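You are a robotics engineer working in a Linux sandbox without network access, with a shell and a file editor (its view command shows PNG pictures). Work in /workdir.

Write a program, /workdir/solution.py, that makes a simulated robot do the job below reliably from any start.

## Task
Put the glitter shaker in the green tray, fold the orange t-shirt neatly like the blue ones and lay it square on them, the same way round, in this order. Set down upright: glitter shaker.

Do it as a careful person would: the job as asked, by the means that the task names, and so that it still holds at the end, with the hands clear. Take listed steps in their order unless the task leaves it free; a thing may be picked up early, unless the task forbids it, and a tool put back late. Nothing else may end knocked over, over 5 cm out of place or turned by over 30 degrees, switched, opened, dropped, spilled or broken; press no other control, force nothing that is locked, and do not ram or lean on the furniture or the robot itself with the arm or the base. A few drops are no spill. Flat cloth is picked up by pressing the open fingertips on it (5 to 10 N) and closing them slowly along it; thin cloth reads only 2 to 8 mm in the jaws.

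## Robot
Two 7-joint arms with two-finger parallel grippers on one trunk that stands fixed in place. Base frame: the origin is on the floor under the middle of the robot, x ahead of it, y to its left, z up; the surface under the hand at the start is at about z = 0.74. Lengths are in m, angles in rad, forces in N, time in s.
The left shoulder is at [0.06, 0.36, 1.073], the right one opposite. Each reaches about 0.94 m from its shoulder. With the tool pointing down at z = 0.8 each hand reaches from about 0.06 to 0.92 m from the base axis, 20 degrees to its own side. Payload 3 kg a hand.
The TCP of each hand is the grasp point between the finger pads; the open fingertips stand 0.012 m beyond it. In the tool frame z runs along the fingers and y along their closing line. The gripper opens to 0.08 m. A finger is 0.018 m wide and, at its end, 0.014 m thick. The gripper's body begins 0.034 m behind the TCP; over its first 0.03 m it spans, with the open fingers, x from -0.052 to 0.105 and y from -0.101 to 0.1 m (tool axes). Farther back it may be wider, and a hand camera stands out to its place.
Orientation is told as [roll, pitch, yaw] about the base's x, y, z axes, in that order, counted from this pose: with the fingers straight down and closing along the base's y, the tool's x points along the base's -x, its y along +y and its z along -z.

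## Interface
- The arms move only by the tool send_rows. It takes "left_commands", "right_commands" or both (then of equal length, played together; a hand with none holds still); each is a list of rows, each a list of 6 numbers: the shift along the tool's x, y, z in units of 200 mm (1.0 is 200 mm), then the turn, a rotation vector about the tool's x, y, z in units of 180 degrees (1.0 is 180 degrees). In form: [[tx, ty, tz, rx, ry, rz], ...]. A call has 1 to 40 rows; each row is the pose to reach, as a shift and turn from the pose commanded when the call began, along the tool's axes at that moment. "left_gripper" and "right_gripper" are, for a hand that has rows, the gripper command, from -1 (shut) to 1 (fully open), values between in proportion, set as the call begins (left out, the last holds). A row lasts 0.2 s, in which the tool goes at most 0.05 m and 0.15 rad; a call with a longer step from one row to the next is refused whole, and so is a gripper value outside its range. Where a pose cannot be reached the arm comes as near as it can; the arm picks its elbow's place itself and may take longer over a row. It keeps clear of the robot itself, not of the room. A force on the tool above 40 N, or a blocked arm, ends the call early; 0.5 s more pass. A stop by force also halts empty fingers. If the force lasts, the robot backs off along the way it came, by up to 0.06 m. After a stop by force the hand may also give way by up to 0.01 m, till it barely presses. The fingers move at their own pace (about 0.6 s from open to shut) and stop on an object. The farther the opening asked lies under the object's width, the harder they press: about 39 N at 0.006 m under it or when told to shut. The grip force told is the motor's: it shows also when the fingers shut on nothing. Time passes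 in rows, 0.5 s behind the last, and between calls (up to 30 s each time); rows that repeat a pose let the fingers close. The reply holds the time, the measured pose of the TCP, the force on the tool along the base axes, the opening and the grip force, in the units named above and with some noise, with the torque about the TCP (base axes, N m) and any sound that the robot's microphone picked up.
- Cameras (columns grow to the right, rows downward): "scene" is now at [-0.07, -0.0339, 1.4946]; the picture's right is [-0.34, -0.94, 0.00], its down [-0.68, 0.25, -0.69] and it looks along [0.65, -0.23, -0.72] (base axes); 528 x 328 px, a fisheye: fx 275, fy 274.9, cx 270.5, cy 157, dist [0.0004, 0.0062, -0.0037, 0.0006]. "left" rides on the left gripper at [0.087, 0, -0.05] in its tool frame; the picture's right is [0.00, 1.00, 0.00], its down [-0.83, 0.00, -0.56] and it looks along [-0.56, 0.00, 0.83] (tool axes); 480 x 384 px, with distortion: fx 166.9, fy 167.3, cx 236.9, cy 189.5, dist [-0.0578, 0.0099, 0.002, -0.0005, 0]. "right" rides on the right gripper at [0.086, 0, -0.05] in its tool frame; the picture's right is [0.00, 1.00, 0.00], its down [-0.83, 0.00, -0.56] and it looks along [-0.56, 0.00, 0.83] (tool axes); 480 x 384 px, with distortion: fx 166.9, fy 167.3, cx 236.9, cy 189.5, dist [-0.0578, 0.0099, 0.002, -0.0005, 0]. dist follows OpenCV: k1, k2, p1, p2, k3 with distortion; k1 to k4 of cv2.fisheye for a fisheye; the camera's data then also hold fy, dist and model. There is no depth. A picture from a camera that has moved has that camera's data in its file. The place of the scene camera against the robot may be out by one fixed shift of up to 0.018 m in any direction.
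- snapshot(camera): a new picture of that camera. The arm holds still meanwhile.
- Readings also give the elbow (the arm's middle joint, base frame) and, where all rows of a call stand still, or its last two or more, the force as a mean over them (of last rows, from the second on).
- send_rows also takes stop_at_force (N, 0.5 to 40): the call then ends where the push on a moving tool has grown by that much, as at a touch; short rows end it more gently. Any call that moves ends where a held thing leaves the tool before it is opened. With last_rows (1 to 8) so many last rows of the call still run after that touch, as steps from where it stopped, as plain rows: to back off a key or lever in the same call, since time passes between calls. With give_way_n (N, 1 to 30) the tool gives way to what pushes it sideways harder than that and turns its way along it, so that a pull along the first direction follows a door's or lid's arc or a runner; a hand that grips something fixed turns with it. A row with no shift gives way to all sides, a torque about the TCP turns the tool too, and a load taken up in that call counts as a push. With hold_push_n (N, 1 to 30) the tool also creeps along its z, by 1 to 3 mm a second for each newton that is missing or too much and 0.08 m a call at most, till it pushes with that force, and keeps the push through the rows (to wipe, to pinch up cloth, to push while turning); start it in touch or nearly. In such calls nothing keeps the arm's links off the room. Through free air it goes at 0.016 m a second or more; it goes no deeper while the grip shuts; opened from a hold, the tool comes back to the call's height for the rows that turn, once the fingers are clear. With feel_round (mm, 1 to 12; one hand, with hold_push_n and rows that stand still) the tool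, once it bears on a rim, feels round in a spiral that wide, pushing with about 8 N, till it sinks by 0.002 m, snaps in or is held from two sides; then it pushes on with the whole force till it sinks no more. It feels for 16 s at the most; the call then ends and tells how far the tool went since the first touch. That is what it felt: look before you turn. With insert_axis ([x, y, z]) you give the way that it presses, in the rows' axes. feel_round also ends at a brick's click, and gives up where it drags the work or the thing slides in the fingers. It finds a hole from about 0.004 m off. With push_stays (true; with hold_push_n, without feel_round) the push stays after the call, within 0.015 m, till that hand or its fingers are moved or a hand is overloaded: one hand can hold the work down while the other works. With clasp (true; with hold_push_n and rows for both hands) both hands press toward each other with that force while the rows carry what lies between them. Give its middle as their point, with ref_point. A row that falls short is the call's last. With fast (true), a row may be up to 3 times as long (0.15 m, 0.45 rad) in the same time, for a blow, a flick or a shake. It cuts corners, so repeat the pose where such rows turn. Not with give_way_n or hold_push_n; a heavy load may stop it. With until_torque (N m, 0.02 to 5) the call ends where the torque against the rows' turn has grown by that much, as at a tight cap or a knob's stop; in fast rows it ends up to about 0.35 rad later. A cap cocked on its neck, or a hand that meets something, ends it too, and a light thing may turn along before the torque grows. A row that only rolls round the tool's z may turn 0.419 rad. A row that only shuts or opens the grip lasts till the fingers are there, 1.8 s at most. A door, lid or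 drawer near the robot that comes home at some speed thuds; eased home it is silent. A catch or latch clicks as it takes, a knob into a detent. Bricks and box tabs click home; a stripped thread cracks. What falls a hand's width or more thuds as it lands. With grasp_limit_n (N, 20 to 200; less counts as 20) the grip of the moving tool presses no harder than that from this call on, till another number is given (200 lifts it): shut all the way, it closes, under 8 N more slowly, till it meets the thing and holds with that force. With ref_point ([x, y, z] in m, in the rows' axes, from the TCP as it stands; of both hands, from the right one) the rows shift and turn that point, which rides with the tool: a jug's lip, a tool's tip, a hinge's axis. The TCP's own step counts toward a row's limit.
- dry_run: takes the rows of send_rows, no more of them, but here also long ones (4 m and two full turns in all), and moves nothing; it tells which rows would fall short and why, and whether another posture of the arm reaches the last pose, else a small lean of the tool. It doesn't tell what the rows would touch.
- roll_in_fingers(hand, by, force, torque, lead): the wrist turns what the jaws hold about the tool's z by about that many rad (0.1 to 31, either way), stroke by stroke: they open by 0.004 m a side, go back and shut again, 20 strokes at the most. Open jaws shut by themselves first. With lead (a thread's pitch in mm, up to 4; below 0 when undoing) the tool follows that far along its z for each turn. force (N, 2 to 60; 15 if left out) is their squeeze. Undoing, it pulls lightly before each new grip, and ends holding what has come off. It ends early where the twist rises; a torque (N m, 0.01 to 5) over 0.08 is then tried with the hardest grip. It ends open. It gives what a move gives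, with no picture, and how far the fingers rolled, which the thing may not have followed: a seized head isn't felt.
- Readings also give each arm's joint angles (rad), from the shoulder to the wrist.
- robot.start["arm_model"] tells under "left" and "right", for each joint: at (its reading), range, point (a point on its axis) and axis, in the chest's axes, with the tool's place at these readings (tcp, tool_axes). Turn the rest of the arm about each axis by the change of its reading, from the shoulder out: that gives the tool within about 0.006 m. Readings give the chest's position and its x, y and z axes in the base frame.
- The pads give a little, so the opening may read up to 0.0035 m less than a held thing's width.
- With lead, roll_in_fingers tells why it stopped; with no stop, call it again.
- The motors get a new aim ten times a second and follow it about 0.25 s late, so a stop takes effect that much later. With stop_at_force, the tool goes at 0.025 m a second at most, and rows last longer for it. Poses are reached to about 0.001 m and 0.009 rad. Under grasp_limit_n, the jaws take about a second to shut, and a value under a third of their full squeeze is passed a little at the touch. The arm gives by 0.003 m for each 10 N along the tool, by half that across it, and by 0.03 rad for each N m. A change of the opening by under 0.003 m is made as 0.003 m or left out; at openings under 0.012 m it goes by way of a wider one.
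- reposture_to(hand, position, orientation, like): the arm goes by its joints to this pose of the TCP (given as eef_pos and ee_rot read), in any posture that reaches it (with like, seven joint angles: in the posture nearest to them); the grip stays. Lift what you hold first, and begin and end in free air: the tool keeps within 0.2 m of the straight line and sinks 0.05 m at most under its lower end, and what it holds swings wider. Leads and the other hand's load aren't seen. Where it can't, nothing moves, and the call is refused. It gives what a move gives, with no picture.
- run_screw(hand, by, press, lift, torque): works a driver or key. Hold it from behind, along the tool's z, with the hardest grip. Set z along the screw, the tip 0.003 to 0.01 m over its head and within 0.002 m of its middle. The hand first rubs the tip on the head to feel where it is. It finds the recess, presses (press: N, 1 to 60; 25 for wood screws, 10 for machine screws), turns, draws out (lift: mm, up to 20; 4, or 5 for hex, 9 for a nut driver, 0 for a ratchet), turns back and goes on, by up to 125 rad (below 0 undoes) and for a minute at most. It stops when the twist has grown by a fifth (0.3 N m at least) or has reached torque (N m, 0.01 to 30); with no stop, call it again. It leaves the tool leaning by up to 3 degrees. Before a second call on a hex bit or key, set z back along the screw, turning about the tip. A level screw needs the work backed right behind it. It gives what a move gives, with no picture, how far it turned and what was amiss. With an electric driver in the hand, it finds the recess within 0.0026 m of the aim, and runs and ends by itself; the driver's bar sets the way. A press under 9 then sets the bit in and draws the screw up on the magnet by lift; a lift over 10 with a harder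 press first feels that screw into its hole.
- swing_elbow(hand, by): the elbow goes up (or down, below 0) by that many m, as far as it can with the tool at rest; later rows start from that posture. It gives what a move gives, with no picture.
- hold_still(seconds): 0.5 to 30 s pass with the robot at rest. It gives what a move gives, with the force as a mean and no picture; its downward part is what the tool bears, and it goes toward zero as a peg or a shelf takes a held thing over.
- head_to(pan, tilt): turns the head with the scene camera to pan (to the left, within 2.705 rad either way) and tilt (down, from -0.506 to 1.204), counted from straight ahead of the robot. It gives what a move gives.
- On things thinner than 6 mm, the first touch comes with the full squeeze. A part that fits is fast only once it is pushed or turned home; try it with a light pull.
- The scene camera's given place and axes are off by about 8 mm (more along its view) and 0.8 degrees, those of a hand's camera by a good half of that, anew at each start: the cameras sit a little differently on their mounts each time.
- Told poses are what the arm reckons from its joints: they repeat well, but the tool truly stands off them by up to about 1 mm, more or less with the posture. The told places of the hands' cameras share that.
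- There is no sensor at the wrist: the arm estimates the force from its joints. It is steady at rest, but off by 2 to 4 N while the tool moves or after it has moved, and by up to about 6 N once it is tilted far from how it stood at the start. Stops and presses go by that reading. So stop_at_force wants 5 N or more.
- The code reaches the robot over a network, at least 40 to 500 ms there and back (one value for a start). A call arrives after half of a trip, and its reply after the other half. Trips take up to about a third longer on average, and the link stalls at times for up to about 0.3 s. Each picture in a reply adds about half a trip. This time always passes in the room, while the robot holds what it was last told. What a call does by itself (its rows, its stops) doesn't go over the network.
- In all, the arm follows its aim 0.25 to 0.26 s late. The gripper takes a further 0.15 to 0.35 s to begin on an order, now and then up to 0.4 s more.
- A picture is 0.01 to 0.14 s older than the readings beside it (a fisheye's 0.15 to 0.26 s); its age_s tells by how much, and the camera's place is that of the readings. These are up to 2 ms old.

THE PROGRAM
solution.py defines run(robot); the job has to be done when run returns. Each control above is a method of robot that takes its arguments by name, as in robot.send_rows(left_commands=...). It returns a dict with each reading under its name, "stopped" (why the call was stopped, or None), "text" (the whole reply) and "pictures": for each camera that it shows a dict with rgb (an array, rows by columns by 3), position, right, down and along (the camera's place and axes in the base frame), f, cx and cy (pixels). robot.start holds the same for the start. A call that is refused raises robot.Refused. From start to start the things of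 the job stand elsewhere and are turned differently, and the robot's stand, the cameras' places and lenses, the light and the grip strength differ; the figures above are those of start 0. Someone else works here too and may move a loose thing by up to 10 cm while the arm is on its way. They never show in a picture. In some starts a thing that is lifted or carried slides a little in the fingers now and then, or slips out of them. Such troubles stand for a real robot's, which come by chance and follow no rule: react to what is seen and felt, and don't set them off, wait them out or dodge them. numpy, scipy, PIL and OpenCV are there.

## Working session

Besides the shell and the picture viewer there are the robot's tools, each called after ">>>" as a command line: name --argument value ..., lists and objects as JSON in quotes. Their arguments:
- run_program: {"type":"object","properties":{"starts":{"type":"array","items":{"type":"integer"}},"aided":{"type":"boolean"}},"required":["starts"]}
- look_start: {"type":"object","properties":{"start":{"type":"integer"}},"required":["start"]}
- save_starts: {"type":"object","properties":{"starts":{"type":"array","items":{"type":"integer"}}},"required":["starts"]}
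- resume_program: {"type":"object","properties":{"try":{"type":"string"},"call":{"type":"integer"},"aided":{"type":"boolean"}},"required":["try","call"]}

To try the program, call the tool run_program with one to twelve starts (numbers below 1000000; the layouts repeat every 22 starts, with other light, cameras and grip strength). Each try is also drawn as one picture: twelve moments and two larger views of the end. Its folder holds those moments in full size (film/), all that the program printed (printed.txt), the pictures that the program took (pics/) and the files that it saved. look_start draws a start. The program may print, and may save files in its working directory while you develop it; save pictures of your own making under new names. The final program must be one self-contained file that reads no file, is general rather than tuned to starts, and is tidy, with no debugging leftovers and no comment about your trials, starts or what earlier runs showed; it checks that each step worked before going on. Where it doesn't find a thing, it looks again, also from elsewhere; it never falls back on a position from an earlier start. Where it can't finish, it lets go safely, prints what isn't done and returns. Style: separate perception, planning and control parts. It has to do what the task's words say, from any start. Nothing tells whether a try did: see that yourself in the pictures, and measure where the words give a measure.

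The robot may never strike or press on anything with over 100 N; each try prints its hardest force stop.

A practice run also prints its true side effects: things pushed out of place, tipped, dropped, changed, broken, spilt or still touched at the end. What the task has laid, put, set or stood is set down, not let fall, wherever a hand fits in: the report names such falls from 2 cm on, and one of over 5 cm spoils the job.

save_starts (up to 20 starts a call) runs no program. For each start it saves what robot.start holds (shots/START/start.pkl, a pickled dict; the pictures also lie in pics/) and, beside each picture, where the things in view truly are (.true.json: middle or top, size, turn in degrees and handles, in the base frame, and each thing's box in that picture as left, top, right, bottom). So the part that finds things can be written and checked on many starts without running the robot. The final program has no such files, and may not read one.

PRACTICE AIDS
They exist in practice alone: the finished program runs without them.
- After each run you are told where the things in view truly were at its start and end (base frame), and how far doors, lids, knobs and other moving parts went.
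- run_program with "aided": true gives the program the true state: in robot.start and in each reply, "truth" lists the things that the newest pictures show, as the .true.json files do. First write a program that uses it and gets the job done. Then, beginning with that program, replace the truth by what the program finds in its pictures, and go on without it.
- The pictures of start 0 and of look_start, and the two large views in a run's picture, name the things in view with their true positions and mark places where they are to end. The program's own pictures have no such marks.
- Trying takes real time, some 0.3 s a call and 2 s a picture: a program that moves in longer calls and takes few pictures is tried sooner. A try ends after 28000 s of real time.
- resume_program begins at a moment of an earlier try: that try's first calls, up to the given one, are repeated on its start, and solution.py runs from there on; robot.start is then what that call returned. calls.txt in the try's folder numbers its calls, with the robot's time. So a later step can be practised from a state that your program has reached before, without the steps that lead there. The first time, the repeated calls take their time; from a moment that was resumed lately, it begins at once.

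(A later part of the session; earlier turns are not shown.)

View /workdir/tmp/a.png

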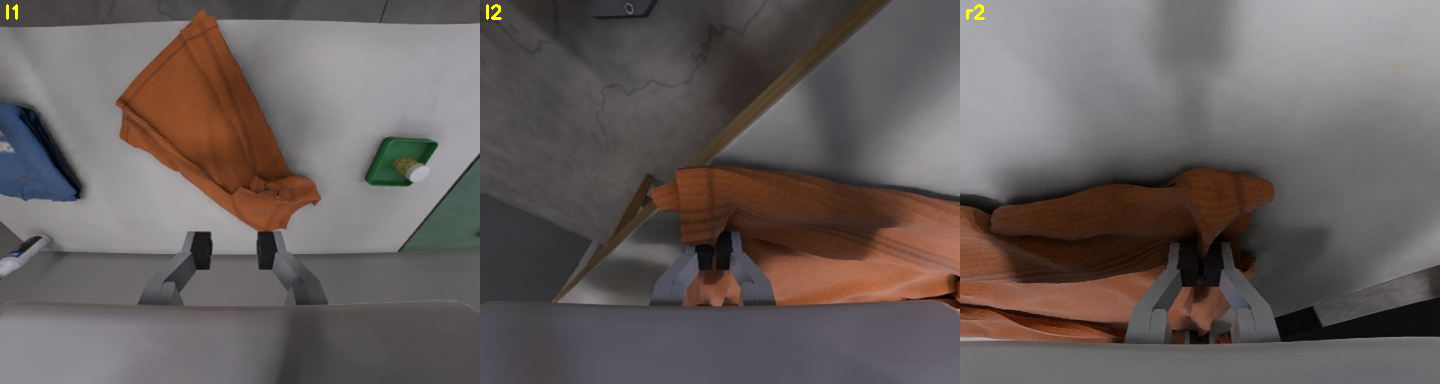

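```bash
cd /workdir; ls; ls dev; cat dev/base.py; cat dev/util.py; cat dev/dbg.py; cat dev/mk.sh
```

```text
dev
pics
runs
shots
solution.py
start0
tmp
base.py
cam.py
dbg.py
e1.py
e10.py
e11.py
e12.py
e13.py
e14.py
e15.py
e16.py
e17.py
e18.py
e19.py
e2.py
e20.py
e21.py
e22.py
e23.py
e24.py
e25.py
e26.py
e27.py
e28.py
e29.py
e3.py
e4.py
e5.py
e6.py
e7.py
e8.py
e9.py
kin.py
mk.sh
multi.py
ov.py
pick.py
sheet.py
show.sh
util.py
viz.py
import numpy as np, cv2, pickle, time
from scipy.spatial.transform import Rotation as Rot

DOWN = np.diag([-1.0, 1.0, -1.0])
HANDS = ("left", "right")
SHOULDER = {"left": np.array([0.06, 0.36, 1.073]), "right": np.array([0.06, -0.36, 1.073])}
REACH = 0.705

def at(p, z): return np.array([p[0], p[1], z], float)
def unit(v): v = np.asarray(v, float); return v / np.linalg.norm(v)
def way(a): return np.array([np.cos(a), np.sin(a)])
def bearing(v): return float(np.arctan2(v[1], v[0]))
def wrap(a): return (a + np.pi) % (2 * np.pi) - np.pi

def attitude(yaw, lean=(0.0, 0.0)):
    """Fingers down, turned by yaw, then leant so that the tips point along the level vector lean (rad)."""
    return (Rot.from_rotvec([lean[1], -lean[0], 0.0]) * Rot.from_rotvec([0.0, 0.0, yaw])).as_matrix() @ DOWN

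def stretch(hand, p, axis):
    d = p - 0.207 * axis - SHOULDER[hand]
    along = d @ axis
    return np.hypot(along, np.linalg.norm(d - along * axis) - 0.088)

def lean_for(hand, p, toward=None, most=1.2):
    toward = unit((p - SHOULDER[hand])[:2]) if toward is None else toward
    angles = np.arange(0.0, most, 0.005)
    need = np.array([stretch(hand, p, np.r_[toward * np.sin(a), -np.cos(a)]) for a in angles])
    return toward * angles[np.argmax(need <= max(REACH, need.min()))]

class Pose:
    def __init__(self, p, yaw, lean=None):
        self.p, self.yaw = np.array(p, float), float(yaw)
        self.lean = None if lean is None else np.array(lean, float)

class Arms:
    def __init__(self, robot):
        self.robot = robot
        self.last = robot.start
        self.pose = {}
        for h in HANDS:
            self.sync(h)

    def sync(self, h):
        Q = Rot.from_euler("xyz", self.last[h + "_ee_rot"]).as_matrix() @ DOWN
        z = Q[:, 2]
        s = np.hypot(z[0], z[1])
        lean = z[:2] / max(s, 1e-9) * np.arctan2(s, -z[2])
        level = Rot.from_rotvec([-lean[1], lean[0], 0.0]).as_matrix() @ Q
        mid = self.pose[h].yaw if h in self.pose else (-1.2 if h == "left" else 1.2)
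        yaw = mid + wrap(bearing(-level[:, 0]) - mid)
        self.pose[h] = Pose(self.last[h + "_eef_pos"], yaw, lean)

    def rows(self, h, poses):
        p0, Q0 = self.pose[h].p, attitude(self.pose[h].yaw, self.pose[h].lean)
        return [[float(v) for v in np.r_[Q0.T @ (q.p - p0) / 0.2,
                 Rot.from_matrix(Q0.T @ attitude(q.yaw, q.lean)).as_rotvec() / np.pi]] for q in poses]

    def play(self, paths, grip=None, **kw):
        n = len(next(iter(paths.values())))
        for i in range(0, n, 40):
            args = dict(kw)
            for h, path in paths.items():
                args[h + "_commands"] = self.rows(h, path[i:i + 40])
                if grip and h in grip:
                    args[h + "_gripper"] = float(np.clip(grip[h] / 0.04 - 1, -1, 1))
            self.last = self.robot.send_rows(**args)
            short = "approached as far" in self.last["text"]
            if short or self.last["stopped"]:
                print("CUT", self.last["stopped"], [l for l in self.last["text"].split("\n") if "approached" in l])
                for h in paths:
                    self.sync(h)
                return False
            for h, path in paths.items():
                self.pose[h] = path[i:i + 40][-1]
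                if "hold_push_n" in kw:
                    self.sync(h)
        return True

    def trace(self, stages, step=0.04, turn=0.13, hold=0):
        hands = [h for h in HANDS if any(h in s for s in stages)]
        now = {h: self.pose[h] for h in hands}
        paths = {h: [] for h in hands}
        for stage in stages:
            goal = {h: stage.get(h, now[h]) for h in hands}
            goal = {h: Pose(g.p, g.yaw, lean_for(h, g.p) if g.lean is None else g.lean) for h, g in goal.items()}
            n = 1
            for h in hands:
                a, b = now[h], goal[h]
                n = max(n, np.linalg.norm(b.p - a.p) / stage.get("step", step),
                        np.hypot(b.yaw - a.yaw, np.linalg.norm(b.lean - a.lean)) / turn)
            n = int(np.ceil(n))
            for h in hands:
                a, b = now[h], goal[h]
                paths[h] += [Pose(a.p + (b.p - a.p) * s, a.yaw + (b.yaw - a.yaw) * s, a.lean + (b.lean - a.lean) * s)
                             for s in np.arange(1, n + 1) / n] + [b] * stage.get("hold", 0)
            now = goal
        return {h: p + [p[-1]] * hold for h, p in paths.items()}

    def move(self, *stages, step=0.04, turn=0.13, hold=0, grip=None, **kw):
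        return self.play(self.trace(stages, step, turn, hold), grip, **kw)

    def grip(self, widths, **kw):
        return self.play({h: [self.pose[h]] for h in widths}, widths, **kw)
PI=np.pi
def truth(robot,name='orange t-shirt'):
    r=robot.snapshot(camera='scene')
    return [t for t in r['truth'] if t['name']==name][0]
def rot(a): return np.array([[np.cos(a),-np.sin(a)],[np.sin(a),np.cos(a)]])
def up(A,dz,hands=HANDS,d=(0,0)): return {h:Pose(A.pose[h].p+[d[0],d[1],dz],A.pose[h].yaw,A.pose[h].lean) for h in hands}
def pile_truth(robot,D,name):
    r=robot.snapshot(camera='right'); D.snap(name,'right')
    b=sorted([t for t in r['truth'] if t['name']=='folded blue t-shirt'],key=lambda t:t['centre'][2]); print([(t['centre'],t['yaw']) for t in b])
    return [(np.array(t['centre'][:2]),np.radians(t['yaw']+90)) for t in b]
def push(A,D,c0,a0,c1,a1,side,tilt):
    """side -1: from the right."""
    w=a1-a0; w=w if abs(w)>1e-3 else 1e-3
    v=rot(-a0-w/2)@(c1-c0)*(w/2)/np.sin(w/2)
    s=np.clip((0.016*w+side*0.107*v[0])/v[1],-0.06,0.06); print('push',v,w,s)
    def hand(t,gap,z):
        a=a0+w*t; c=c0+(rot(a0+w*t/2)@v)*2*np.sin(w*t/2)/w
        p=at(c+rot(a)@[s,side*(0.107+0.012+gap)],z)
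        ln=-side*way(a+PI/2)*tilt if tilt else None
        return dict(right=Pose(p,a+PI/2,ln))
    z=0.762
    if not A.move(hand(0,0.03,0.88),step=0.048,grip={'right':0.08}): return False
    if not A.move(hand(0,0.03,z),hand(0,0.01,z),step=0.03): return False
    if not A.move(*[hand(t,0,z) for t in np.linspace(0,1,9)],step=0.02): return False
    D.tick('pushed')
    return A.move(hand(1,0.025,z),hand(1,0.03,0.88))
def drop(yaw,lean,w):
    Q=attitude(yaw,lean); return abs(Q[2,0])*0.009+abs(Q[2,1])*(w/2+0.014)-Q[2,2]*0.012
def on(h,p,yaw,w,dz=0.0,lean=None):
    lean=lean_for(h,at(p,0.755)) if lean is None else np.array(lean,float)
    return Pose(at(p,0.7415+drop(yaw,lean,w)+dz),yaw,lean)
class Dbg:
    def __init__(s, robot, A):
        s.robot=robot; s.A=A; s.t=time.time(); s.pics={}; s.truth=None
    def tick(s,name):
        r=s.A.last; t=time.time()
        print(f"[{name}] real {t-s.t:.1f} clock {r['clock']} stopped {r['stopped']}")
        for h in HANDS:
            print('   ',h,r[h+'_eef_pos'],r[h+'_ee_rot'],'F',r[h+'_contact_force'],'w',r[h+'_grip_width'],r[h+'_finger_force'])
        for l in r['text'].split('\n'):
            if not l.startswith(('left_','right_','chest','head','clock','left joints','right joints')): print('    >>',l)
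        s.t=t
    def snap(s,name,cam):
        r=s.robot.snapshot(camera=cam); s.pics[name]=r['pictures'][cam]
        for th in r.get('truth',[]) or []:
            if th['name']=='orange t-shirt':
                s.truth=th; s.pics[name]['truth']=th
                print('    truth',name,{k:v for k,v in th.items() if k not in('name','box')})
        pickle.dump(s.pics,open('pics.pkl','wb'))
        return r['pictures'][cam]
cd /workdir; cat dev/base.py dev/dbg.py dev/util.py dev/$1.py > solution.py; python3 -c "import ast;ast.parse(open('solution.py').read())"
```

```bash
cd /workdir; for f in e3 e7 e9 e14; do echo "#### $f"; cat dev/$f.py; done
```

```text
#### e3
def up(p,z): return np.array([p[0],p[1],z])
def tilt(Q,ang,az=0.0):
    ax=np.array([np.sin(az),-np.cos(az),0.0])
    return Rot.from_rotvec(ax*ang).as_matrix()@Q
def run(robot):
    A = Arms(robot); D=Dbg(robot,A)
    robot.head_to(pan=0.0,tilt=0.6)
    S=[0.706,-0.282]; M=[0.55,-0.02]; T=[0.745,0.37]
    Q=ori(0); Q2=ori(0)
    A.move({'right':(up(S,0.87),Q),'left':([0.45,0.4,1.0],Q)},step=0.048)
    A.move({'right':(up(S,0.772),Q)})
    A.play({'right':[A.cmd['right']]},grip={'right':-1},grasp_limit_n=20); D.tick('grab')
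    A.move({'right':(up(S,0.86),Q)},step=0.048)
    A.move({'right':(up(M,0.86),Q)},step=0.048)
    A.move({'right':(up(M,0.7725),Q)},step=0.03); D.tick('down')
    A.play({'right':[A.cmd['right']]},grip={'right':1},grasp_limit_n=200)
    A.move({'right':(up(M,0.87),Q)},step=0.048)
    A.move({'right':([0.55,-0.35,0.95],ori(np.pi/2))},step=0.048)
    A.move({'left':(up(M,0.87),Q)},step=0.048)
    A.move({'left':(up(M,0.772),Q)})
    A.play({'left':[A.cmd['left']]},grip={'left':-1},grasp_limit_n=20); D.tick('grab')
    A.move({'left':(up(M,0.87),Q)},step=0.048)
    A.move({'left':(up(T,0.87),Q)},step=0.048)
    A.move({'left':(up(T,0.7765),Q)},step=0.03); D.tick('down')
    A.play({'left':[A.cmd['left']]},grip={'left':0.35},grasp_limit_n=200)
    A.move({'left':(up(T,0.87),Q)},step=0.048)
    QL=ori(-np.pi/2); QR=ori(np.pi/2)
    L=np.array([0.712,0.243,0.0]); R=np.array([0.678,-0.200,0.0])
    A.move({'left':(up(L,0.85),QL),'right':(up(R,0.85),QR)},grip={'left':0.0,'right':0.3}); D.tick('above')
    D.snap('l0','left')
    A.move({'left':(up(L,0.7535),QL),'right':(up(R,0.7535),QR)},step=0.02); D.tick('touch')
    A.play({h:[A.cmd[h]] for h in HANDS},grip={'left':-1,'right':-1}); D.tick('shut')
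    A.move({'left':(up(L,0.85),QL),'right':(up(R,0.85),QR)},step=0.03); D.tick('lift')
    c=-0.02; s=0.24
    def two(x,z,t=0,s=s): return {'left':([x,c+s,z],tilt(QL,t)),'right':([x,c-s,z],tilt(QR,t))}
    A.move(two(0.70,1.22,0.2),step=0.045); D.tick('lift2')
    A.move(two(0.87,1.17,0.7),step=0.03,hold=2); D.tick('far')
    D.snap('s4','scene')
    A.move(two(0.85,1.11,0.7),step=0.03)
    A.move(two(0.53,0.84,0),step=0.04); D.tick('lay')
    D.snap('s5','scene'); D.snap('l5','left')
    A.move(two(0.45,0.81,0),step=0.04); D.tick('lay2')
    D.snap('s6','scene'); D.snap('l6','left')
    A.move(two(0.50,0.80,0),step=0.04)
    A.move(two(0.60,0.765,0),step=0.04); D.tick('back')
    D.snap('s7','scene'); D.snap('l7','left')
    A.play({h:[A.cmd[h]] for h in HANDS},grip={'left':0,'right':0}); D.tick('open')
    A.move(two(0.60,0.85,0),step=0.04)
    A.move({'left':([0.62,0.1,1.05],ori(0,0.3)),'right':([0.5,-0.4,1.05],QR)},step=0.048,grip={'left':1,'right':1}); D.tick('look')
    D.snap('l8','left'); D.snap('s8','scene')
#### e7
def run(robot):
    A = Arms(robot); D=Dbg(robot,A)
    c=-0.05; s=0.24
    def two(x,z,**k): return dict(left=Pose([x,c+s,z],-PI/2),right=Pose([x,c-s,z],PI/2),**k)
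    A.move(two(0.68,1.17),two(0.55,1.17,step=0.03),two(0.55,1.12,step=0.03),two(0.86,0.83))
    D.tick('lay'); D.snap('s0','scene')
    A.move(dict(right=Pose([0.88,c-s+0.01,0.775],PI/2)))
    A.grip({'right':0.04}); D.tick('open')
    A.move(dict(right=Pose([0.86,c-s,0.88],PI/2)),dict(right=Pose([0.55,0.03,0.92],0)),grip={'right':0.03},step=0.048)
    D.tick('look'); D.snap('r1','right'); D.snap('s1','scene')
    oc=np.array(D.truth['own_corners'])[:,:2]
    hr,hl=oc[0],oc[1]; e=unit(hr-hl); n=np.array([-e[1],e[0]]); a=bearing(n)
    R=hl+0.016*e+0.012*n
    A.move(dict(right=Pose(at(R,0.79),a)),dict(right=Pose(at(R,0.7525),a),step=0.015)); D.tick('touch')
    D.snap('r2','right')
    A.grip({'right':0}); D.tick('shut')
    D.snap('r3','right')
    def side(x,z,dz=0.083,**k): return dict(left=Pose([x,0.16,z+dz],-PI/2),right=Pose([x,-0.205,z],PI/2),**k)
    A.move(dict(left=Pose([0.82,0.19,0.98],-PI/2),right=Pose([0.55,0.0,0.95],0.5)),
           dict(left=Pose([0.76,0.18,1.15],-PI/2),right=Pose([0.60,-0.13,1.08],1.1)),
           side(0.72,1.21),hold=2,step=0.045); D.tick('hang')
    D.snap('s3','scene')
    A.move(side(0.88,1.19),step=0.03); D.tick('far')
    D.snap('s4','scene')
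    A.move(side(0.87,1.16),side(0.55,0.815)); D.tick('lay')
    D.snap('s5','scene'); D.snap('l5','left'); D.snap('r5','right')
    A.move(dict(left=Pose([0.61,0.16,0.87],-PI/2),right=Pose([0.58,-0.205,0.80],PI/2)),
           dict(left=Pose([0.705,0.16,0.77],-PI/2),right=Pose([0.61,-0.205,0.765],PI/2)),step=0.03); D.tick('fold')
    A.grip({'left':0.04,'right':0.04})
    A.move(dict(left=Pose([0.705,0.16,0.87],-PI/2),right=Pose([0.61,-0.205,0.87],PI/2)),
           dict(left=Pose([0.62,0.05,1.05],0,[-0.3,0]),right=Pose([0.5,-0.4,1.05],PI/2)),step=0.048); D.tick('look')
    D.snap('l8','left'); D.snap('s8','scene')
#### e9
def run(robot):
    A = Arms(robot); D=Dbg(robot,A)
    GC=np.array([0.385,0.255]); GB=np.array([0.012,0.158])
    span=np.linalg.norm(GC-GB); a0=np.arctan2(GC[1]-GB[1],GC[0]-GB[0])
    def hang(tau,x=0.72,z=1.30,**k):
        a=a0-tau
        return dict(left=Pose([x,0.17,z],-PI/2),right=Pose([x,0.17-span*np.cos(a),z-span*np.sin(a)],PI/2),**k)
    F=dict(O=np.array([0.62,-0.235]),eu=np.array([0.,1.]))
    def flat(q): eu=F['eu']; return F['O']+eu*q[0]+np.array([-eu[1],eu[0]])*q[1]
    def roll(tau,d,dz=0,**k):
        n=np.array([-np.sin(tau),np.cos(tau)])
        out={}
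        for h,G,yaw in (('left',GC,-PI/2),('right',GB,PI/2)):
            hh=(G-np.array([0.235,d]))@n
            out[h]=Pose(at(flat(G-n*hh),0.745+hh+dz),yaw)
        return dict(out,**k)
    T=np.radians(10)
    A.move(hang(np.radians(22),step=0.03),roll(T,-0.27,0.05,step=0.035,hold=2)); D.tick('start'); D.snap('s3','scene')
    A.move(roll(T,-0.22,0.03),roll(T,-0.05),roll(T/2,0.05),roll(0,0.105),step=0.04)
    A.move(dict(left=Pose(at(flat(GC),0.78),-PI/2),right=Pose(at(flat(GB),0.77),PI/2)),step=0.03)
    D.tick('laid'); D.snap('s4','scene'); D.snap('l4','left'); D.snap('r4','right')
    def frame():
        t=D.truth; N=np.array(t['neck'][:2]); Ac=np.array(t['own_corners'][0][:2])
        d=N-Ac; a=bearing(d)-np.arctan2(0.174,0.465); F['eu']=way(a); F['O']=N-0.465*F['eu']
        print('frame',F,np.linalg.norm(d))
    frame()
    def over(s,G2,sg,yaws,**k):
        out={}
        for h,G,yaw in zip(HANDS,G2,yaws):
            r=abs(G[1])-0.108
            out[h]=Pose(at(flat([G[0],sg*(0.108+r*np.cos(s))]),max(0.745+r*np.sin(s)*0.7,0.77)),yaw)
        return dict(out,**k)
    Y=(-PI/2,PI/2)
    A.move(*[over(s,(GC,GB),1,Y) for s in (0.7,1.3,1.9,2.4,2.8)],step=0.03); D.tick('fold')
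    A.grip({'left':0.03,'right':0.03}); D.tick('open')
    A.move({h:Pose(A.pose[h].p+[0,0,0.08],A.pose[h].yaw) for h in HANDS},
           dict(left=Pose([0.66,0.12,1.0],0,[-0.1,0]),right=Pose([0.66,-0.3,1.0],0)),step=0.048); D.tick('look')
    D.snap('l5','left'); D.snap('r5','right'); D.snap('s5','scene')
#### e14
def run(robot):
    A = Arms(robot); D=Dbg(robot,A)
    cd=np.radians(20)
    L=np.array([0.868,0.108])-0.017*way(cd)+np.array([0,-0.004]); R=np.array([0.772,-0.184])-0.014*way(np.radians(0))+np.array([0,-0.002])
    yl=cd-PI/2
    ll=lean_for('left',at(L,0.753),toward=way(yl)); print(ll)
    A.move(dict(left=Pose(at(L,0.80),yl,ll),right=Pose(at(R,0.80),PI/2)),step=0.048,grip={'left':0.03,'right':0.026})
    A.move(dict(left=Pose(at(L,0.754),yl,ll),right=Pose(at(R,0.7525),PI/2)),step=0.02); D.tick('touch')
    A.grip({'left':0,'right':0}); D.tick('shut')
    D.snap('l1','left'); D.snap('r1','right')
    xc=0.725
    def over(s,**k):
        out={}
        for h,G,yaw in (('left',np.array([0.84,0.105]),yl+(-PI/2-yl)*min(1,s)),('right',np.array([0.765,-0.222]),PI/2)):
            r=G[0]-xc
            out[h]=Pose([xc+r*np.cos(s)+0.008*s/3,G[1],max(0.757+r*np.sin(s)*0.8,0.768)],yaw)
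        return dict(out,**k)
    A.move(*[over(s) for s in (0.4,1.0,1.5,2.0,2.5,3.0)],step=0.03); D.tick('fold')
    A.grip({'left':0.02,'right':0.02})
    look=dict(left=Pose([0.66,0.12,1.0],0,[-0.1,0]),right=Pose([0.66,-0.25,1.0],0))
    A.move({h:Pose(A.pose[h].p+[-0.04,0,0],A.pose[h].yaw) for h in HANDS},{h:Pose(A.pose[h].p+[-0.05,0,0.08],A.pose[h].yaw) for h in HANDS},look,step=0.04); D.tick('look')
    D.snap('l5','left'); D.snap('r5','right')
    def dry(name,*stages):
        paths=A.trace(stages,step=0.1,turn=0.4)
        r=robot.dry_run(**{h+'_commands':A.rows(h,p) for h,p in paths.items()})
        print(name,len(paths['left']),r['text'][:260].replace('\n',' | '))
    for y in (0.0,-0.1,-0.2):
      for ln in (0.15,0.3):
        dry((y,ln),dict(left=Pose([0.71,0.19,0.85],-PI,[0,0])),
            dict(left=Pose([0.71,0.19,0.757],-PI,[0,0]),right=Pose([0.53,0.19,0.757],0,[ln,0])),
            dict(left=Pose([0.71,y,0.77],-PI,lean_for('left',np.array([0.71,y,0.77]),np.array([0,-1.0]))),right=Pose([0.53,y,0.77],0,[ln,0])))
```

```bash
cd /workdir; for f in e17 e18 e23 e25 e29; do echo "#### $f"; cat dev/$f.py; done
```

```text
#### e17
def run(robot):
    A = Arms(robot); D=Dbg(robot,A)
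    n0=np.array([0.615,0.185]); n1=np.array([0.595,-0.05]); T=np.radians(75); z=0.7535
    def two(s,z=z,**k):
        th=T*s; n=n0+(n1-n0)*s**1.2+np.array([0.025*np.sin(PI*s),0]); r=n-0.25*way(PI/2+th)
        yr=PI/2+th
        ln=lean_for('right',at(r,0.7535),-way(yr)) if s>0.25 else np.zeros(2); print(s,r,ln)
        return dict(left=Pose(at(n,z),-PI/2+th,[0,0]),right=Pose(at(r,z),yr,ln),**k)
    A.move(two(0,0.82),step=0.048,grip={'left':0.03,'right':0.06})
    A.move(two(0),step=0.02); D.tick('touch')
    ok=A.move(*[two(s) for s in np.arange(1,11)/10],step=0.03); D.tick('turn'); D.snap('s2','scene')
    A.move({h:Pose(A.pose[h].p+[0,0,0.08],A.pose[h].yaw,A.pose[h].lean) for h in HANDS},dict(right=Pose([0.62,-0.4,0.95],PI/2)),dict(left=Pose([0.70,-0.04,1.0],0,[0.1,0])),step=0.048)
    D.snap('l3','left')
#### e18
def run(robot):
    A = Arms(robot); D=Dbg(robot,A)
    a=np.radians(-28); e=way(a); n=way(a+PI/2)
    L=np.array([0.650,0.072]); R=np.array([0.581,-0.074]); Y=dict(left=a-PI/2,right=a+PI/2)
    def both(l,r,z,**k): return dict(left=Pose(at(l,z),Y['left']),right=Pose(at(r,z),Y['right']),**k)
    A.move(dict(left=Pose(at(L,0.88),Y['left'])),both(L,R,0.84),step=0.048,grip={'left':0.036,'right':0.036})
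    if not A.move(both(L,R,0.753),step=0.02): return
    D.tick('touch')
    A.grip({'left':0,'right':0}); D.tick('shut')
    D.snap('l1','left'); D.snap('r1','right')
    hem=np.array([0.975,-0.205])-0.21*e; cr=hem-0.21*e; r=0.2
    def two(d,z,**k):
        c=cr+e*d; return both(c+n*0.087,c-n*0.087,z,**k)
    if not A.move(both(L-0.02*e,R-0.02*e,0.79),two(-0.17,0.85),step=0.03): return
    D.tick('drag'); D.snap('s2','scene')
    t=D.truth; h2=(np.array(t['own_corners'][0][:2])+np.array(t['own_corners'][1][:2]))/2; print('hem',hem,h2)
    cr=cr+e*((h2-hem)@e)
    if not A.move(*[two(-r*np.cos(s),0.757+r*np.sin(s)*0.85) for s in (0.9,1.3,1.7)],step=0.03): return
    D.snap('s3','scene'); D.snap('l3','left')
    if not A.move(*[two(-r*np.cos(s),0.757+r*np.sin(s)*0.85) for s in (2.1,2.5,2.8)],two(0.195,0.775),step=0.03): return
    D.tick('fold'); D.snap('s4','scene')
    A.grip({'left':0.02,'right':0.02})
    A.move({h:Pose(A.pose[h].p+at(e*0.025,0),A.pose[h].yaw) for h in HANDS},{h:Pose(A.pose[h].p+at(e*0.02,0.08),A.pose[h].yaw) for h in HANDS},
           dict(left=Pose([0.6,0.35,1.0],0)),dict(right=Pose([0.70,-0.07,0.98],0)),step=0.04); D.tick('look')
    D.snap('r5','right'); D.snap('s5','scene')
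#### e23
def run(robot):
    A = Arms(robot); D=Dbg(robot,A)
    A.move(dict(right=Pose([0.68,-0.47,1.0],0)),step=0.048); b=pile_truth(robot,D,'p0')
    c0=np.array([0.70,-0.06]); c1=np.array([0.665,0.10]); a0=np.radians(-30)
    def one(s,z): return dict(left=Pose(at(c0+(c1-c0)*s,z),a0*(1-s)))
    A.move(one(0,0.84),step=0.048,grip={'left':0.08})
    A.move(one(0,0.757),step=0.02); D.tick('press')
    A.move(one(1,0.757),step=0.02)
    A.move(one(1,0.84),dict(left=Pose([0.62,0.12,0.98],0,[-0.1,0]))); D.snap('l1','left'); t=D.truth
    pc=np.array([0.72,-0.19]); pa=np.radians(15)
    if not push(A,D,b[0][0],b[0][1],pc,pa,-1,0): return
    A.move(dict(right=Pose([0.66,-0.22,1.0],0)),step=0.048); b1=pile_truth(robot,D,'p1')
    q=sorted([np.array(c[:2]) for c in t['corners']],key=lambda p:p[0])[:2]; q.sort(key=lambda p:-p[1])
    n=unit(q[0]-q[1]); a=bearing(n)-PI/2; e=way(a); g=(q[0]+q[1])/2+e*0.004; print(q,np.degrees(a))
    hs=0.082
    def pair(c,a,z,hs=hs,**k):
        n=way(a+PI/2); l=at(c+n*hs,z); r=at(c-n*hs,z)
        return dict(left=Pose(l,a-PI/2,lean_for('left',l)-n*0.05),right=Pose(r,a+PI/2,lean_for('right',r)+n*0.05),**k)
    A.move(pair(g,a,0.86),step=0.048,grip={'left':0.045,'right':0.045})
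    if not A.move(pair(g,a,0.7535),step=0.02): return
    D.tick('touch')
    A.grip({'left':0,'right':0}); D.tick('shut'); D.snap('l2','left'); D.snap('r2','right')
    if not A.move(pair(g+e*0.02,a,0.84),pair(g+e*0.08,a,0.94),pair(g+e*0.12,a,1.04),step=0.04): return
    D.tick('hang'); D.snap('s3','scene')
    c,pa=b1[-1]; f=way(pa)
    def P(d,z,**k): return pair(c+f*d,pa,z,**k)
    if not A.move(P(0.13,1.04),P(0.135,1.0,hold=2),step=0.035): return
    D.tick('over'); D.snap('s4','scene')
    if not A.move(P(0.08,0.98),P(0.0,0.93),P(-0.07,0.86),P(-0.11,0.802),step=0.025): return
    D.tick('laid'); D.snap('l5','left')
    A.grip({'left':0.03,'right':0.03})
    A.move(P(-0.125,0.815),P(-0.13,0.88),dict(left=Pose([0.6,0.3,1.0],0),right=Pose([0.66,-0.2,1.02],0))); D.snap('r6','right'); D.snap('s6','scene')
    b2=pile_truth(robot,D,'p2')
    c,pa=b2[0] if len(b2)==2 else b1[0]
    if not push(A,D,c,pa,b[0][0],b[0][1],1,0.6): return
    A.move(dict(right=Pose([0.68,-0.47,1.02],0)),step=0.048); pile_truth(robot,D,'p3')
#### e25
def run(robot):
    A = Arms(robot); D=Dbg(robot,A)
    if not push(A,D,np.array([0.706,-0.194]),np.radians(15),np.array([0.728,-0.501]),np.radians(-5),1,0): 
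        D.tick('fail'); return
    A.move(dict(right=Pose([0.68,-0.47,1.02],0)),step=0.048); pile_truth(robot,D,'p3'); D.snap('s','scene')
#### e29
def run(robot):
    A = Arms(robot); D=Dbg(robot,A)
    h0=np.array([0.618,-0.235]); h1=np.array([0.565,-0.13]); T=np.radians(60)
    def two(s,dz=0,**k):
        th=T*s; h=h0+(h1-h0)*s**1.3; e=way(PI/2-th)
        return dict(left=on('left',h+0.265*e,-PI/2-th,0.03,dz),right=on('right',h+0.03*e,PI/2-th,0.03,dz,e*0.1),**k)
    A.move(two(0,0.07),step=0.048,grip={'left':0.03,'right':0.03})
    A.move(two(0),step=0.02); D.tick('touch')
    ok=A.move(*[two(s) for s in np.arange(1,11)/10],step=0.02); D.tick('turn')
    A.move(up(A,0.08),dict(right=Pose([0.55,-0.4,0.95],PI/2),left=Pose([0.68,0.0,1.02],0,[0,0])),step=0.048)
    D.snap('l1','left'); t=D.truth
    N=np.array(t['neck'][:2]); q=sorted([np.array(c[:2]) for c in t['corners']],key=lambda p:-np.linalg.norm(p-N))[:2]; hem=(q[0]+q[1])/2
    a=bearing(N-hem); e=way(a); n=way(a+PI/2); print(N,hem,np.degrees(a),np.linalg.norm(hem-N))
    def pair(c,z,hs=0.078,**k):
        l=at(c+n*hs,z); r=at(c-n*hs,z)
        return dict(left=Pose(l,a-PI/2,lean_for('left',l)-n*0.08),right=Pose(r,a+PI/2),**k)
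    g=hem+e*0.012
    A.move(dict(left=pair(g,0.88)['left']),pair(g,0.84),step=0.048,grip={'left':0.04,'right':0.04})
    if not A.move(pair(g,0.754),step=0.02): return
    D.tick('touch')
    A.grip({'left':0,'right':0}); D.tick('shut'); D.snap('l2','left'); D.snap('r2','right')
    cr=hem+e*0.01; r=0.205
    if not A.move(pair(g-0.02*e,0.785),pair(cr-0.2*e,0.81),step=0.03): return
    D.tick('drag'); D.snap('s2','scene')
    if not A.move(*[pair(cr-e*r*np.cos(s),0.757+r*np.sin(s)*0.75) for s in (0.7,1.1,1.5,1.9,2.3,2.7)],pair(cr+e*0.21,0.775),step=0.03): return
    D.tick('fold'); D.snap('s3','scene')
    A.grip({'left':0.03,'right':0.03})
    A.move(pair(cr+e*0.225,0.785),pair(cr+e*0.22,0.86),dict(left=Pose([0.62,-0.03,1.0],0),right=Pose([0.66,-0.45,1.0],0)),step=0.04); D.tick('look')
    D.snap('l4','left')
```

View /workdir/start0/pics/000_scene.png

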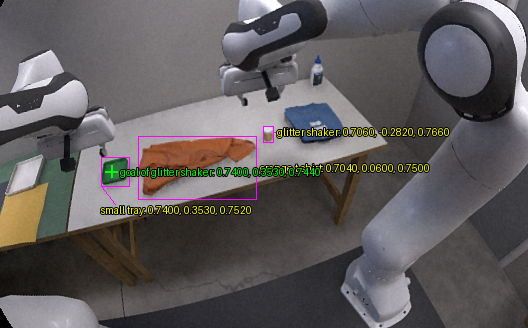

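```bash
cd /workdir; cat dev/cam.py dev/multi.py dev/ov.py dev/pick.py dev/sheet.py; cat tmp/lay.py; python3 tmp/lay.py | head -50; ls runs; nproc; free -g
```

```text
def project(cam, pts):
    d = np.asarray(pts, float) - np.asarray(cam["position"], float)
    x, y, z = (d @ np.asarray(cam[k], float) for k in ("right", "down", "along"))
    k = np.asarray(cam["dist"], float)
    if cam["model"] == "fisheye":
        r = np.hypot(x, y) + 1e-12
        t = np.arctan2(r, z)
        s = t * (1 + k[0] * t**2 + k[1] * t**4 + k[2] * t**6 + k[3] * t**8) / r
        a, b = x * s, y * s
        ok = t < 1.4
    else:
        zz = np.maximum(z, 1e-6)
        x, y = np.clip(x / zz, -9, 9), np.clip(y / zz, -9, 9)
        r2 = x * x + y * y
        s = 1 + k[0] * r2 + k[1] * r2**2 + k[4] * r2**3
        a = x * s + 2 * k[2] * x * y + k[3] * (r2 + 2 * x * x)
        b = y * s + k[2] * (r2 + 2 * y * y) + 2 * k[3] * x * y
        ok = (z > 1e-3) & (r2 < 6)
    u = np.where(ok, cam["cx"] + cam["f"] * a, -1e4)
    v = np.where(ok, cam["cy"] + cam["fy"] * b, -1e4)
    return np.stack([u, v], -1)

def rays(cam, uv):
    uv = np.asarray(uv, float).reshape(-1, 1, 2)
    K = np.array([[cam["f"], 0, cam["cx"]], [0, cam["fy"], cam["cy"]], [0, 0, 1.0]])
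    k = np.asarray(cam["dist"], float)
    if cam["model"] == "fisheye":
        n = cv2.fisheye.undistortPoints(uv, K, k)
    else:
        n = cv2.undistortPointsIter(uv, K, k, None, None, (3, 40, 1e-8))
    n = n.reshape(-1, 2)
    return n[:, :1] * np.asarray(cam["right"]) + n[:, 1:] * np.asarray(cam["down"]) + np.asarray(cam["along"])

def on_plane(cam, uv, z):
    d = rays(cam, uv); p = np.asarray(cam["position"], float)
    return p + d * ((z - p[2]) / d[:, 2])[:, None]

def ortho(cam, z, xr, yr, res, interp=cv2.INTER_CUBIC):
    xs = np.arange(xr[1], xr[0], -res); ys = np.arange(yr[1], yr[0], -res)
    X, Y = np.meshgrid(xs, ys, indexing="ij")
    uv = project(cam, np.stack([X, Y, np.full_like(X, z)], -1)).astype(np.float32)
    return cv2.remap(cam["rgb"], uv[..., 0], uv[..., 1], interp)
exec(open('/workdir/dev/viz.py').read())
# usage: multi.py run starts name z x0 x1 y0 y1 res cols  (z=raw for plain pictures)
run,starts,names=sys.argv[1],sys.argv[2],sys.argv[3]
dirs=sorted(glob.glob('/workdir/runs/%s_start*'%run),key=lambda d:int(d.split('start')[-1])) if starts=='all' else ['/workdir/runs/%s_start%s'%(run,s) for s in starts.split(',')]
ims=[]
for R in dirs:
  try: P=pickle.load(open(R+'/pics.pkl','rb'))
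  except Exception: P={}
  for n in names.split(','):
    if sys.argv[4]=='raw':
        sc=float(sys.argv[5]); cols=int(sys.argv[6])
        if n in P:
            im=P[n]['rgb']
            if P[n]['model']=='fisheye': im=im[20:260,115:415]
        else: im=np.zeros((384,480,3),np.uint8)
        im=cv2.resize(im,(int(480*sc),int(384*sc)),interpolation=cv2.INTER_AREA if sc<1 else cv2.INTER_CUBIC)
    else:
        z=float(sys.argv[4]); xr=tuple(map(float,sys.argv[5:7])); yr=tuple(map(float,sys.argv[7:9])); res=float(sys.argv[9]); cols=int(sys.argv[10])
        if n in P:
            im=og(P[n],z,xr,yr,res,0.05 if res<0.0011 else 0.1); t=P[n].get('truth')
            if t:
                for l,p in zip('ABCDN',t['own_corners']+[t['neck']]):
                    c=(int((yr[1]-p[1])/res),int((xr[1]-p[0])/res)); cv2.circle(im,c,3,(0,0,255),1); cv2.putText(im,l,(c[0]+6,c[1]),0,0.45,(0,0,255),1)
        else: im=None
    if im is not None: cv2.putText(im,R.split('start')[-1]+' '+n,(36,30),0,0.55,(255,255,255),2)
    ims.append(im)
ref=[i for i in ims if i is not None][0]; ims=[np.zeros_like(ref) if i is None else i for i in ims]
while len(ims)%cols: ims.append(np.zeros_like(ref))
save('/workdir/tmp/b.png',np.vstack([np.hstack(ims[i:i+cols]) for i in range(0,len(ims),cols)]))
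exec(open('/workdir/dev/viz.py').read())
# usage: ov.py run name[,name] z x0 x1 y0 y1 res
R=glob.glob('/workdir/runs/%s*'%sys.argv[1])[0]
P=pickle.load(open(R+'/pics.pkl','rb'))
z=float(sys.argv[3]); xr=tuple(map(float,sys.argv[4:6])); yr=tuple(map(float,sys.argv[6:8])); res=float(sys.argv[8])
ims=[]
for n in sys.argv[2].split(','):
    im=og(P[n],z,xr,yr,res)
    t=P[n].get('truth')
    if t:
        for l,p in zip('ABCDN',t['own_corners']+[t['neck']]):
            c=(int((yr[1]-p[1])/res),int((xr[1]-p[0])/res)); cv2.circle(im,c,4,(0,0,255),1); cv2.putText(im,l,(c[0]+8,c[1]),0,0.5,(0,0,255),2)
    cv2.putText(im,n,(40,36),0,0.7,(255,255,255),2)
    ims.append(im)
cols=int(sys.argv[9]) if len(sys.argv)>9 else 1
while len(ims)%cols: ims.append(np.zeros_like(ims[0]))
save('/workdir/tmp/b.png',np.vstack([np.hstack(ims[i:i+cols]) for i in range(0,len(ims),cols)]))
import sys,pickle,cv2,numpy as np,glob
ims=[]
for it in sys.argv[1].split(','):
    r,n=it.split(':'); R=glob.glob('/workdir/runs/'+(r if '_' in r else r+'_*'))[0]; P=pickle.load(open(R+'/pics.pkl','rb'))
    im=P[n]['rgb'][...,::-1]
    if P[n]['model']=='fisheye': im=cv2.resize(im[20:260,115:415],(480,384),interpolation=cv2.INTER_CUBIC)
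    sc=float(sys.argv[3]) if len(sys.argv)>3 else 1
    im=cv2.resize(im,None,fx=sc,fy=sc,interpolation=cv2.INTER_CUBIC); cv2.putText(im,it,(5,18),0,0.6,(0,255,255),2); ims.append(im)
cols=int(sys.argv[2])
while len(ims)%cols: ims.append(np.zeros_like(ims[0]))
cv2.imwrite('/workdir/tmp/a.png',np.vstack([np.hstack(ims[i:i+cols]) for i in range(0,len(ims),cols)]))
import sys,pickle,cv2,numpy as np
P=pickle.load(open(sys.argv[1]+'/pics.pkl','rb'))
names=sys.argv[2].split(',') if len(sys.argv)>2 and sys.argv[2]!='all' else list(P)
cols=int(sys.argv[3]) if len(sys.argv)>3 else 3
sc=float(sys.argv[4]) if len(sys.argv)>4 else 1
ims=[]
for n in names:
    im=P[n]['rgb'][...,::-1]
    if P[n]['model']=='fisheye': im=cv2.resize(im[20:260,115:415],(480,384),interpolation=cv2.INTER_CUBIC)
    im=cv2.resize(im,None,fx=sc,fy=sc,interpolation=cv2.INTER_CUBIC)
    cv2.putText(im,n,(5,18),0,0.6,(0,255,255),2); ims.append(im)
while len(ims)%cols: ims.append(np.zeros_like(ims[0]))
cv2.imwrite('/workdir/tmp/a.png',np.vstack([np.hstack(ims[i:i+cols]) for i in range(0,len(ims),cols)]))
import json,glob,numpy as np
for s in range(22):
    T={}
    blue=[]
    for f in sorted(glob.glob('shots/%d/pics/*.true.json'%s)):
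        th=json.load(open(f))['things']
        b=[t for t in th if t['name']=='folded blue t-shirt']
        if len(b)>len(blue): blue=b
        for t in th: T[t['name']]=t
    blue=sorted(blue,key=lambda t:-t['centre'][2])
    p=blue[0] if blue else None
    tr=T['small tray']; sh=T['glitter shaker']; o=T['orange t-shirt']
    print(s,'pile',(p['centre'][:2],p['yaw'],p['size'],len(blue)) if p else None,'tray',tr['centre'][:2],tr['yaw'],'shk',sh['centre'][:2],'shirt',o['centre'][:2])
0 pile None tray [0.74, 0.353] -93.0 shk [0.706, -0.282] shirt [0.704, 0.06]
1 pile ([0.697, -0.363], -82.0, [0.215, 0.244, 0.021], 2) tray [0.696, 0.459] -90.0 shk [0.626, -0.147] shirt [0.681, 0.139]
2 pile ([0.715, -0.383], -82.0, [0.215, 0.244, 0.021], 2) tray [0.816, 0.404] -93.0 shk [0.601, -0.095] shirt [0.703, 0.163]
3 pile ([0.81, -0.46], -93.0, [0.215, 0.244, 0.021], 1) tray [0.706, 0.353] -100.0 shk [0.651, -0.239] shirt [0.744, 0.058]
4 pile ([0.77, -0.452], -61.0, [0.215, 0.244, 0.021], 2) tray [0.773, 0.347] -77.0 shk [0.614, -0.151] shirt [0.79, 0.103]
5 pile ([0.832, -0.44], -86.0, [0.215, 0.244, 0.021], 2) tray [0.716, 0.352] -115.0 shk [0.62, -0.21] shirt [0.713, 0.041]
6 pile None tray [0.736, 0.392] -91.0 shk [0.662, -0.22] shirt [0.785, 0.103]
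7 pile ([0.714, -0.446], -91.0, [0.215, 0.244, 0.021], 2) tray [0.749, 0.37] -69.0 shk [0.628, -0.2] shirt [0.815, 0.041]
8 pile ([0.677, -0.481], -78.0, [0.215, 0.244, 0.021], 2) tray [0.737, 0.363] -104.0 shk [0.596, -0.227] shirt [0.788, 0.057]
9 pile ([0.768, -0.55], -63.0, [0.215, 0.244, 0.021], 1) tray [0.691, 0.269] -60.0 shk [0.795, -0.336] shirt [0.772, -0.007]
10 pile None tray [0.616, 0.283] -90.0 shk [0.734, -0.351] shirt [0.725, -0.001]
11 pile ([0.676, -0.474], -82.0, [0.215, 0.244, 0.021], 2) tray [0.789, 0.354] -108.0 shk [0.636, -0.3] shirt [0.71, 0.067]
12 pile ([0.769, -0.462], -97.0, [0.215, 0.244, 0.021], 2) tray [0.719, 0.327] -82.0 shk [0.647, -0.236] shirt [0.766, 0.045]
13 pile ([0.748, -0.5], -102.0, [0.215, 0.244, 0.021], 2) tray [0.758, 0.342] -78.0 shk [0.63, -0.32] shirt [0.726, 0.051]
14 pile ([0.78, -0.501], -89.0, [0.215, 0.244, 0.021], 1) tray [0.68, 0.333] -52.0 shk [0.788, -0.342] shirt [0.808, 0.06]
15 pile None tray [0.793, 0.328] -62.0 shk [0.67, -0.227] shirt [0.76, 0.047]
16 pile None tray [0.792, 0.428] -126.0 shk [0.596, -0.2] shirt [0.759, 0.162]
17 pile ([0.757, -0.425], -104.0, [0.215, 0.244, 0.021], 2) tray [0.652, 0.351] -92.0 shk [0.695, -0.235] shirt [0.754, 0.089]
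18 pile ([0.684, -0.468], -96.0, [0.215, 0.244, 0.021], 2) tray [0.743, 0.315] -118.0 shk [0.729, -0.305] shirt [0.704, 0.048]
19 pile ([0.737, -0.477], -113.0, [0.215, 0.244, 0.021], 2) tray [0.773, 0.348] -77.0 shk [0.66, -0.283] shirt [0.781, 0.059]
20 pile None tray [0.761, 0.285] -55.0 shk [0.631, -0.247] shirt [0.688, 0.012]
21 pile ([0.786, -0.478], -91.0, [0.215, 0.244, 0.021], 2) tray [0.818, 0.237] -81.0 shk [0.656, -0.312] shirt [0.74, -0.038]
002_start1
004_start0
005_start0
006_start0
007_start0
008_start0
009_start0
010_start0
011_start0
012_start0
013_start0
014_start0
015_start0
016_start0
016_start1
016_start2
017_start0
018_start0
019_start0
020_start0
021_start0
022_start0
023_start0
024_start0
025_start0
026_start0
027_start0
028_start0
029_start0
030_start0
031_start0
031_start1
031_start10
031_start2
031_start3
031_start4
031_start5
031_start6
031_start7
031_start8
031_start9
032_start0
033_start0
034_start0
2
               total        used        free      shared  buff/cache   available
Mem:               3           0           3           0           0           3
Swap:              0           0           0
```

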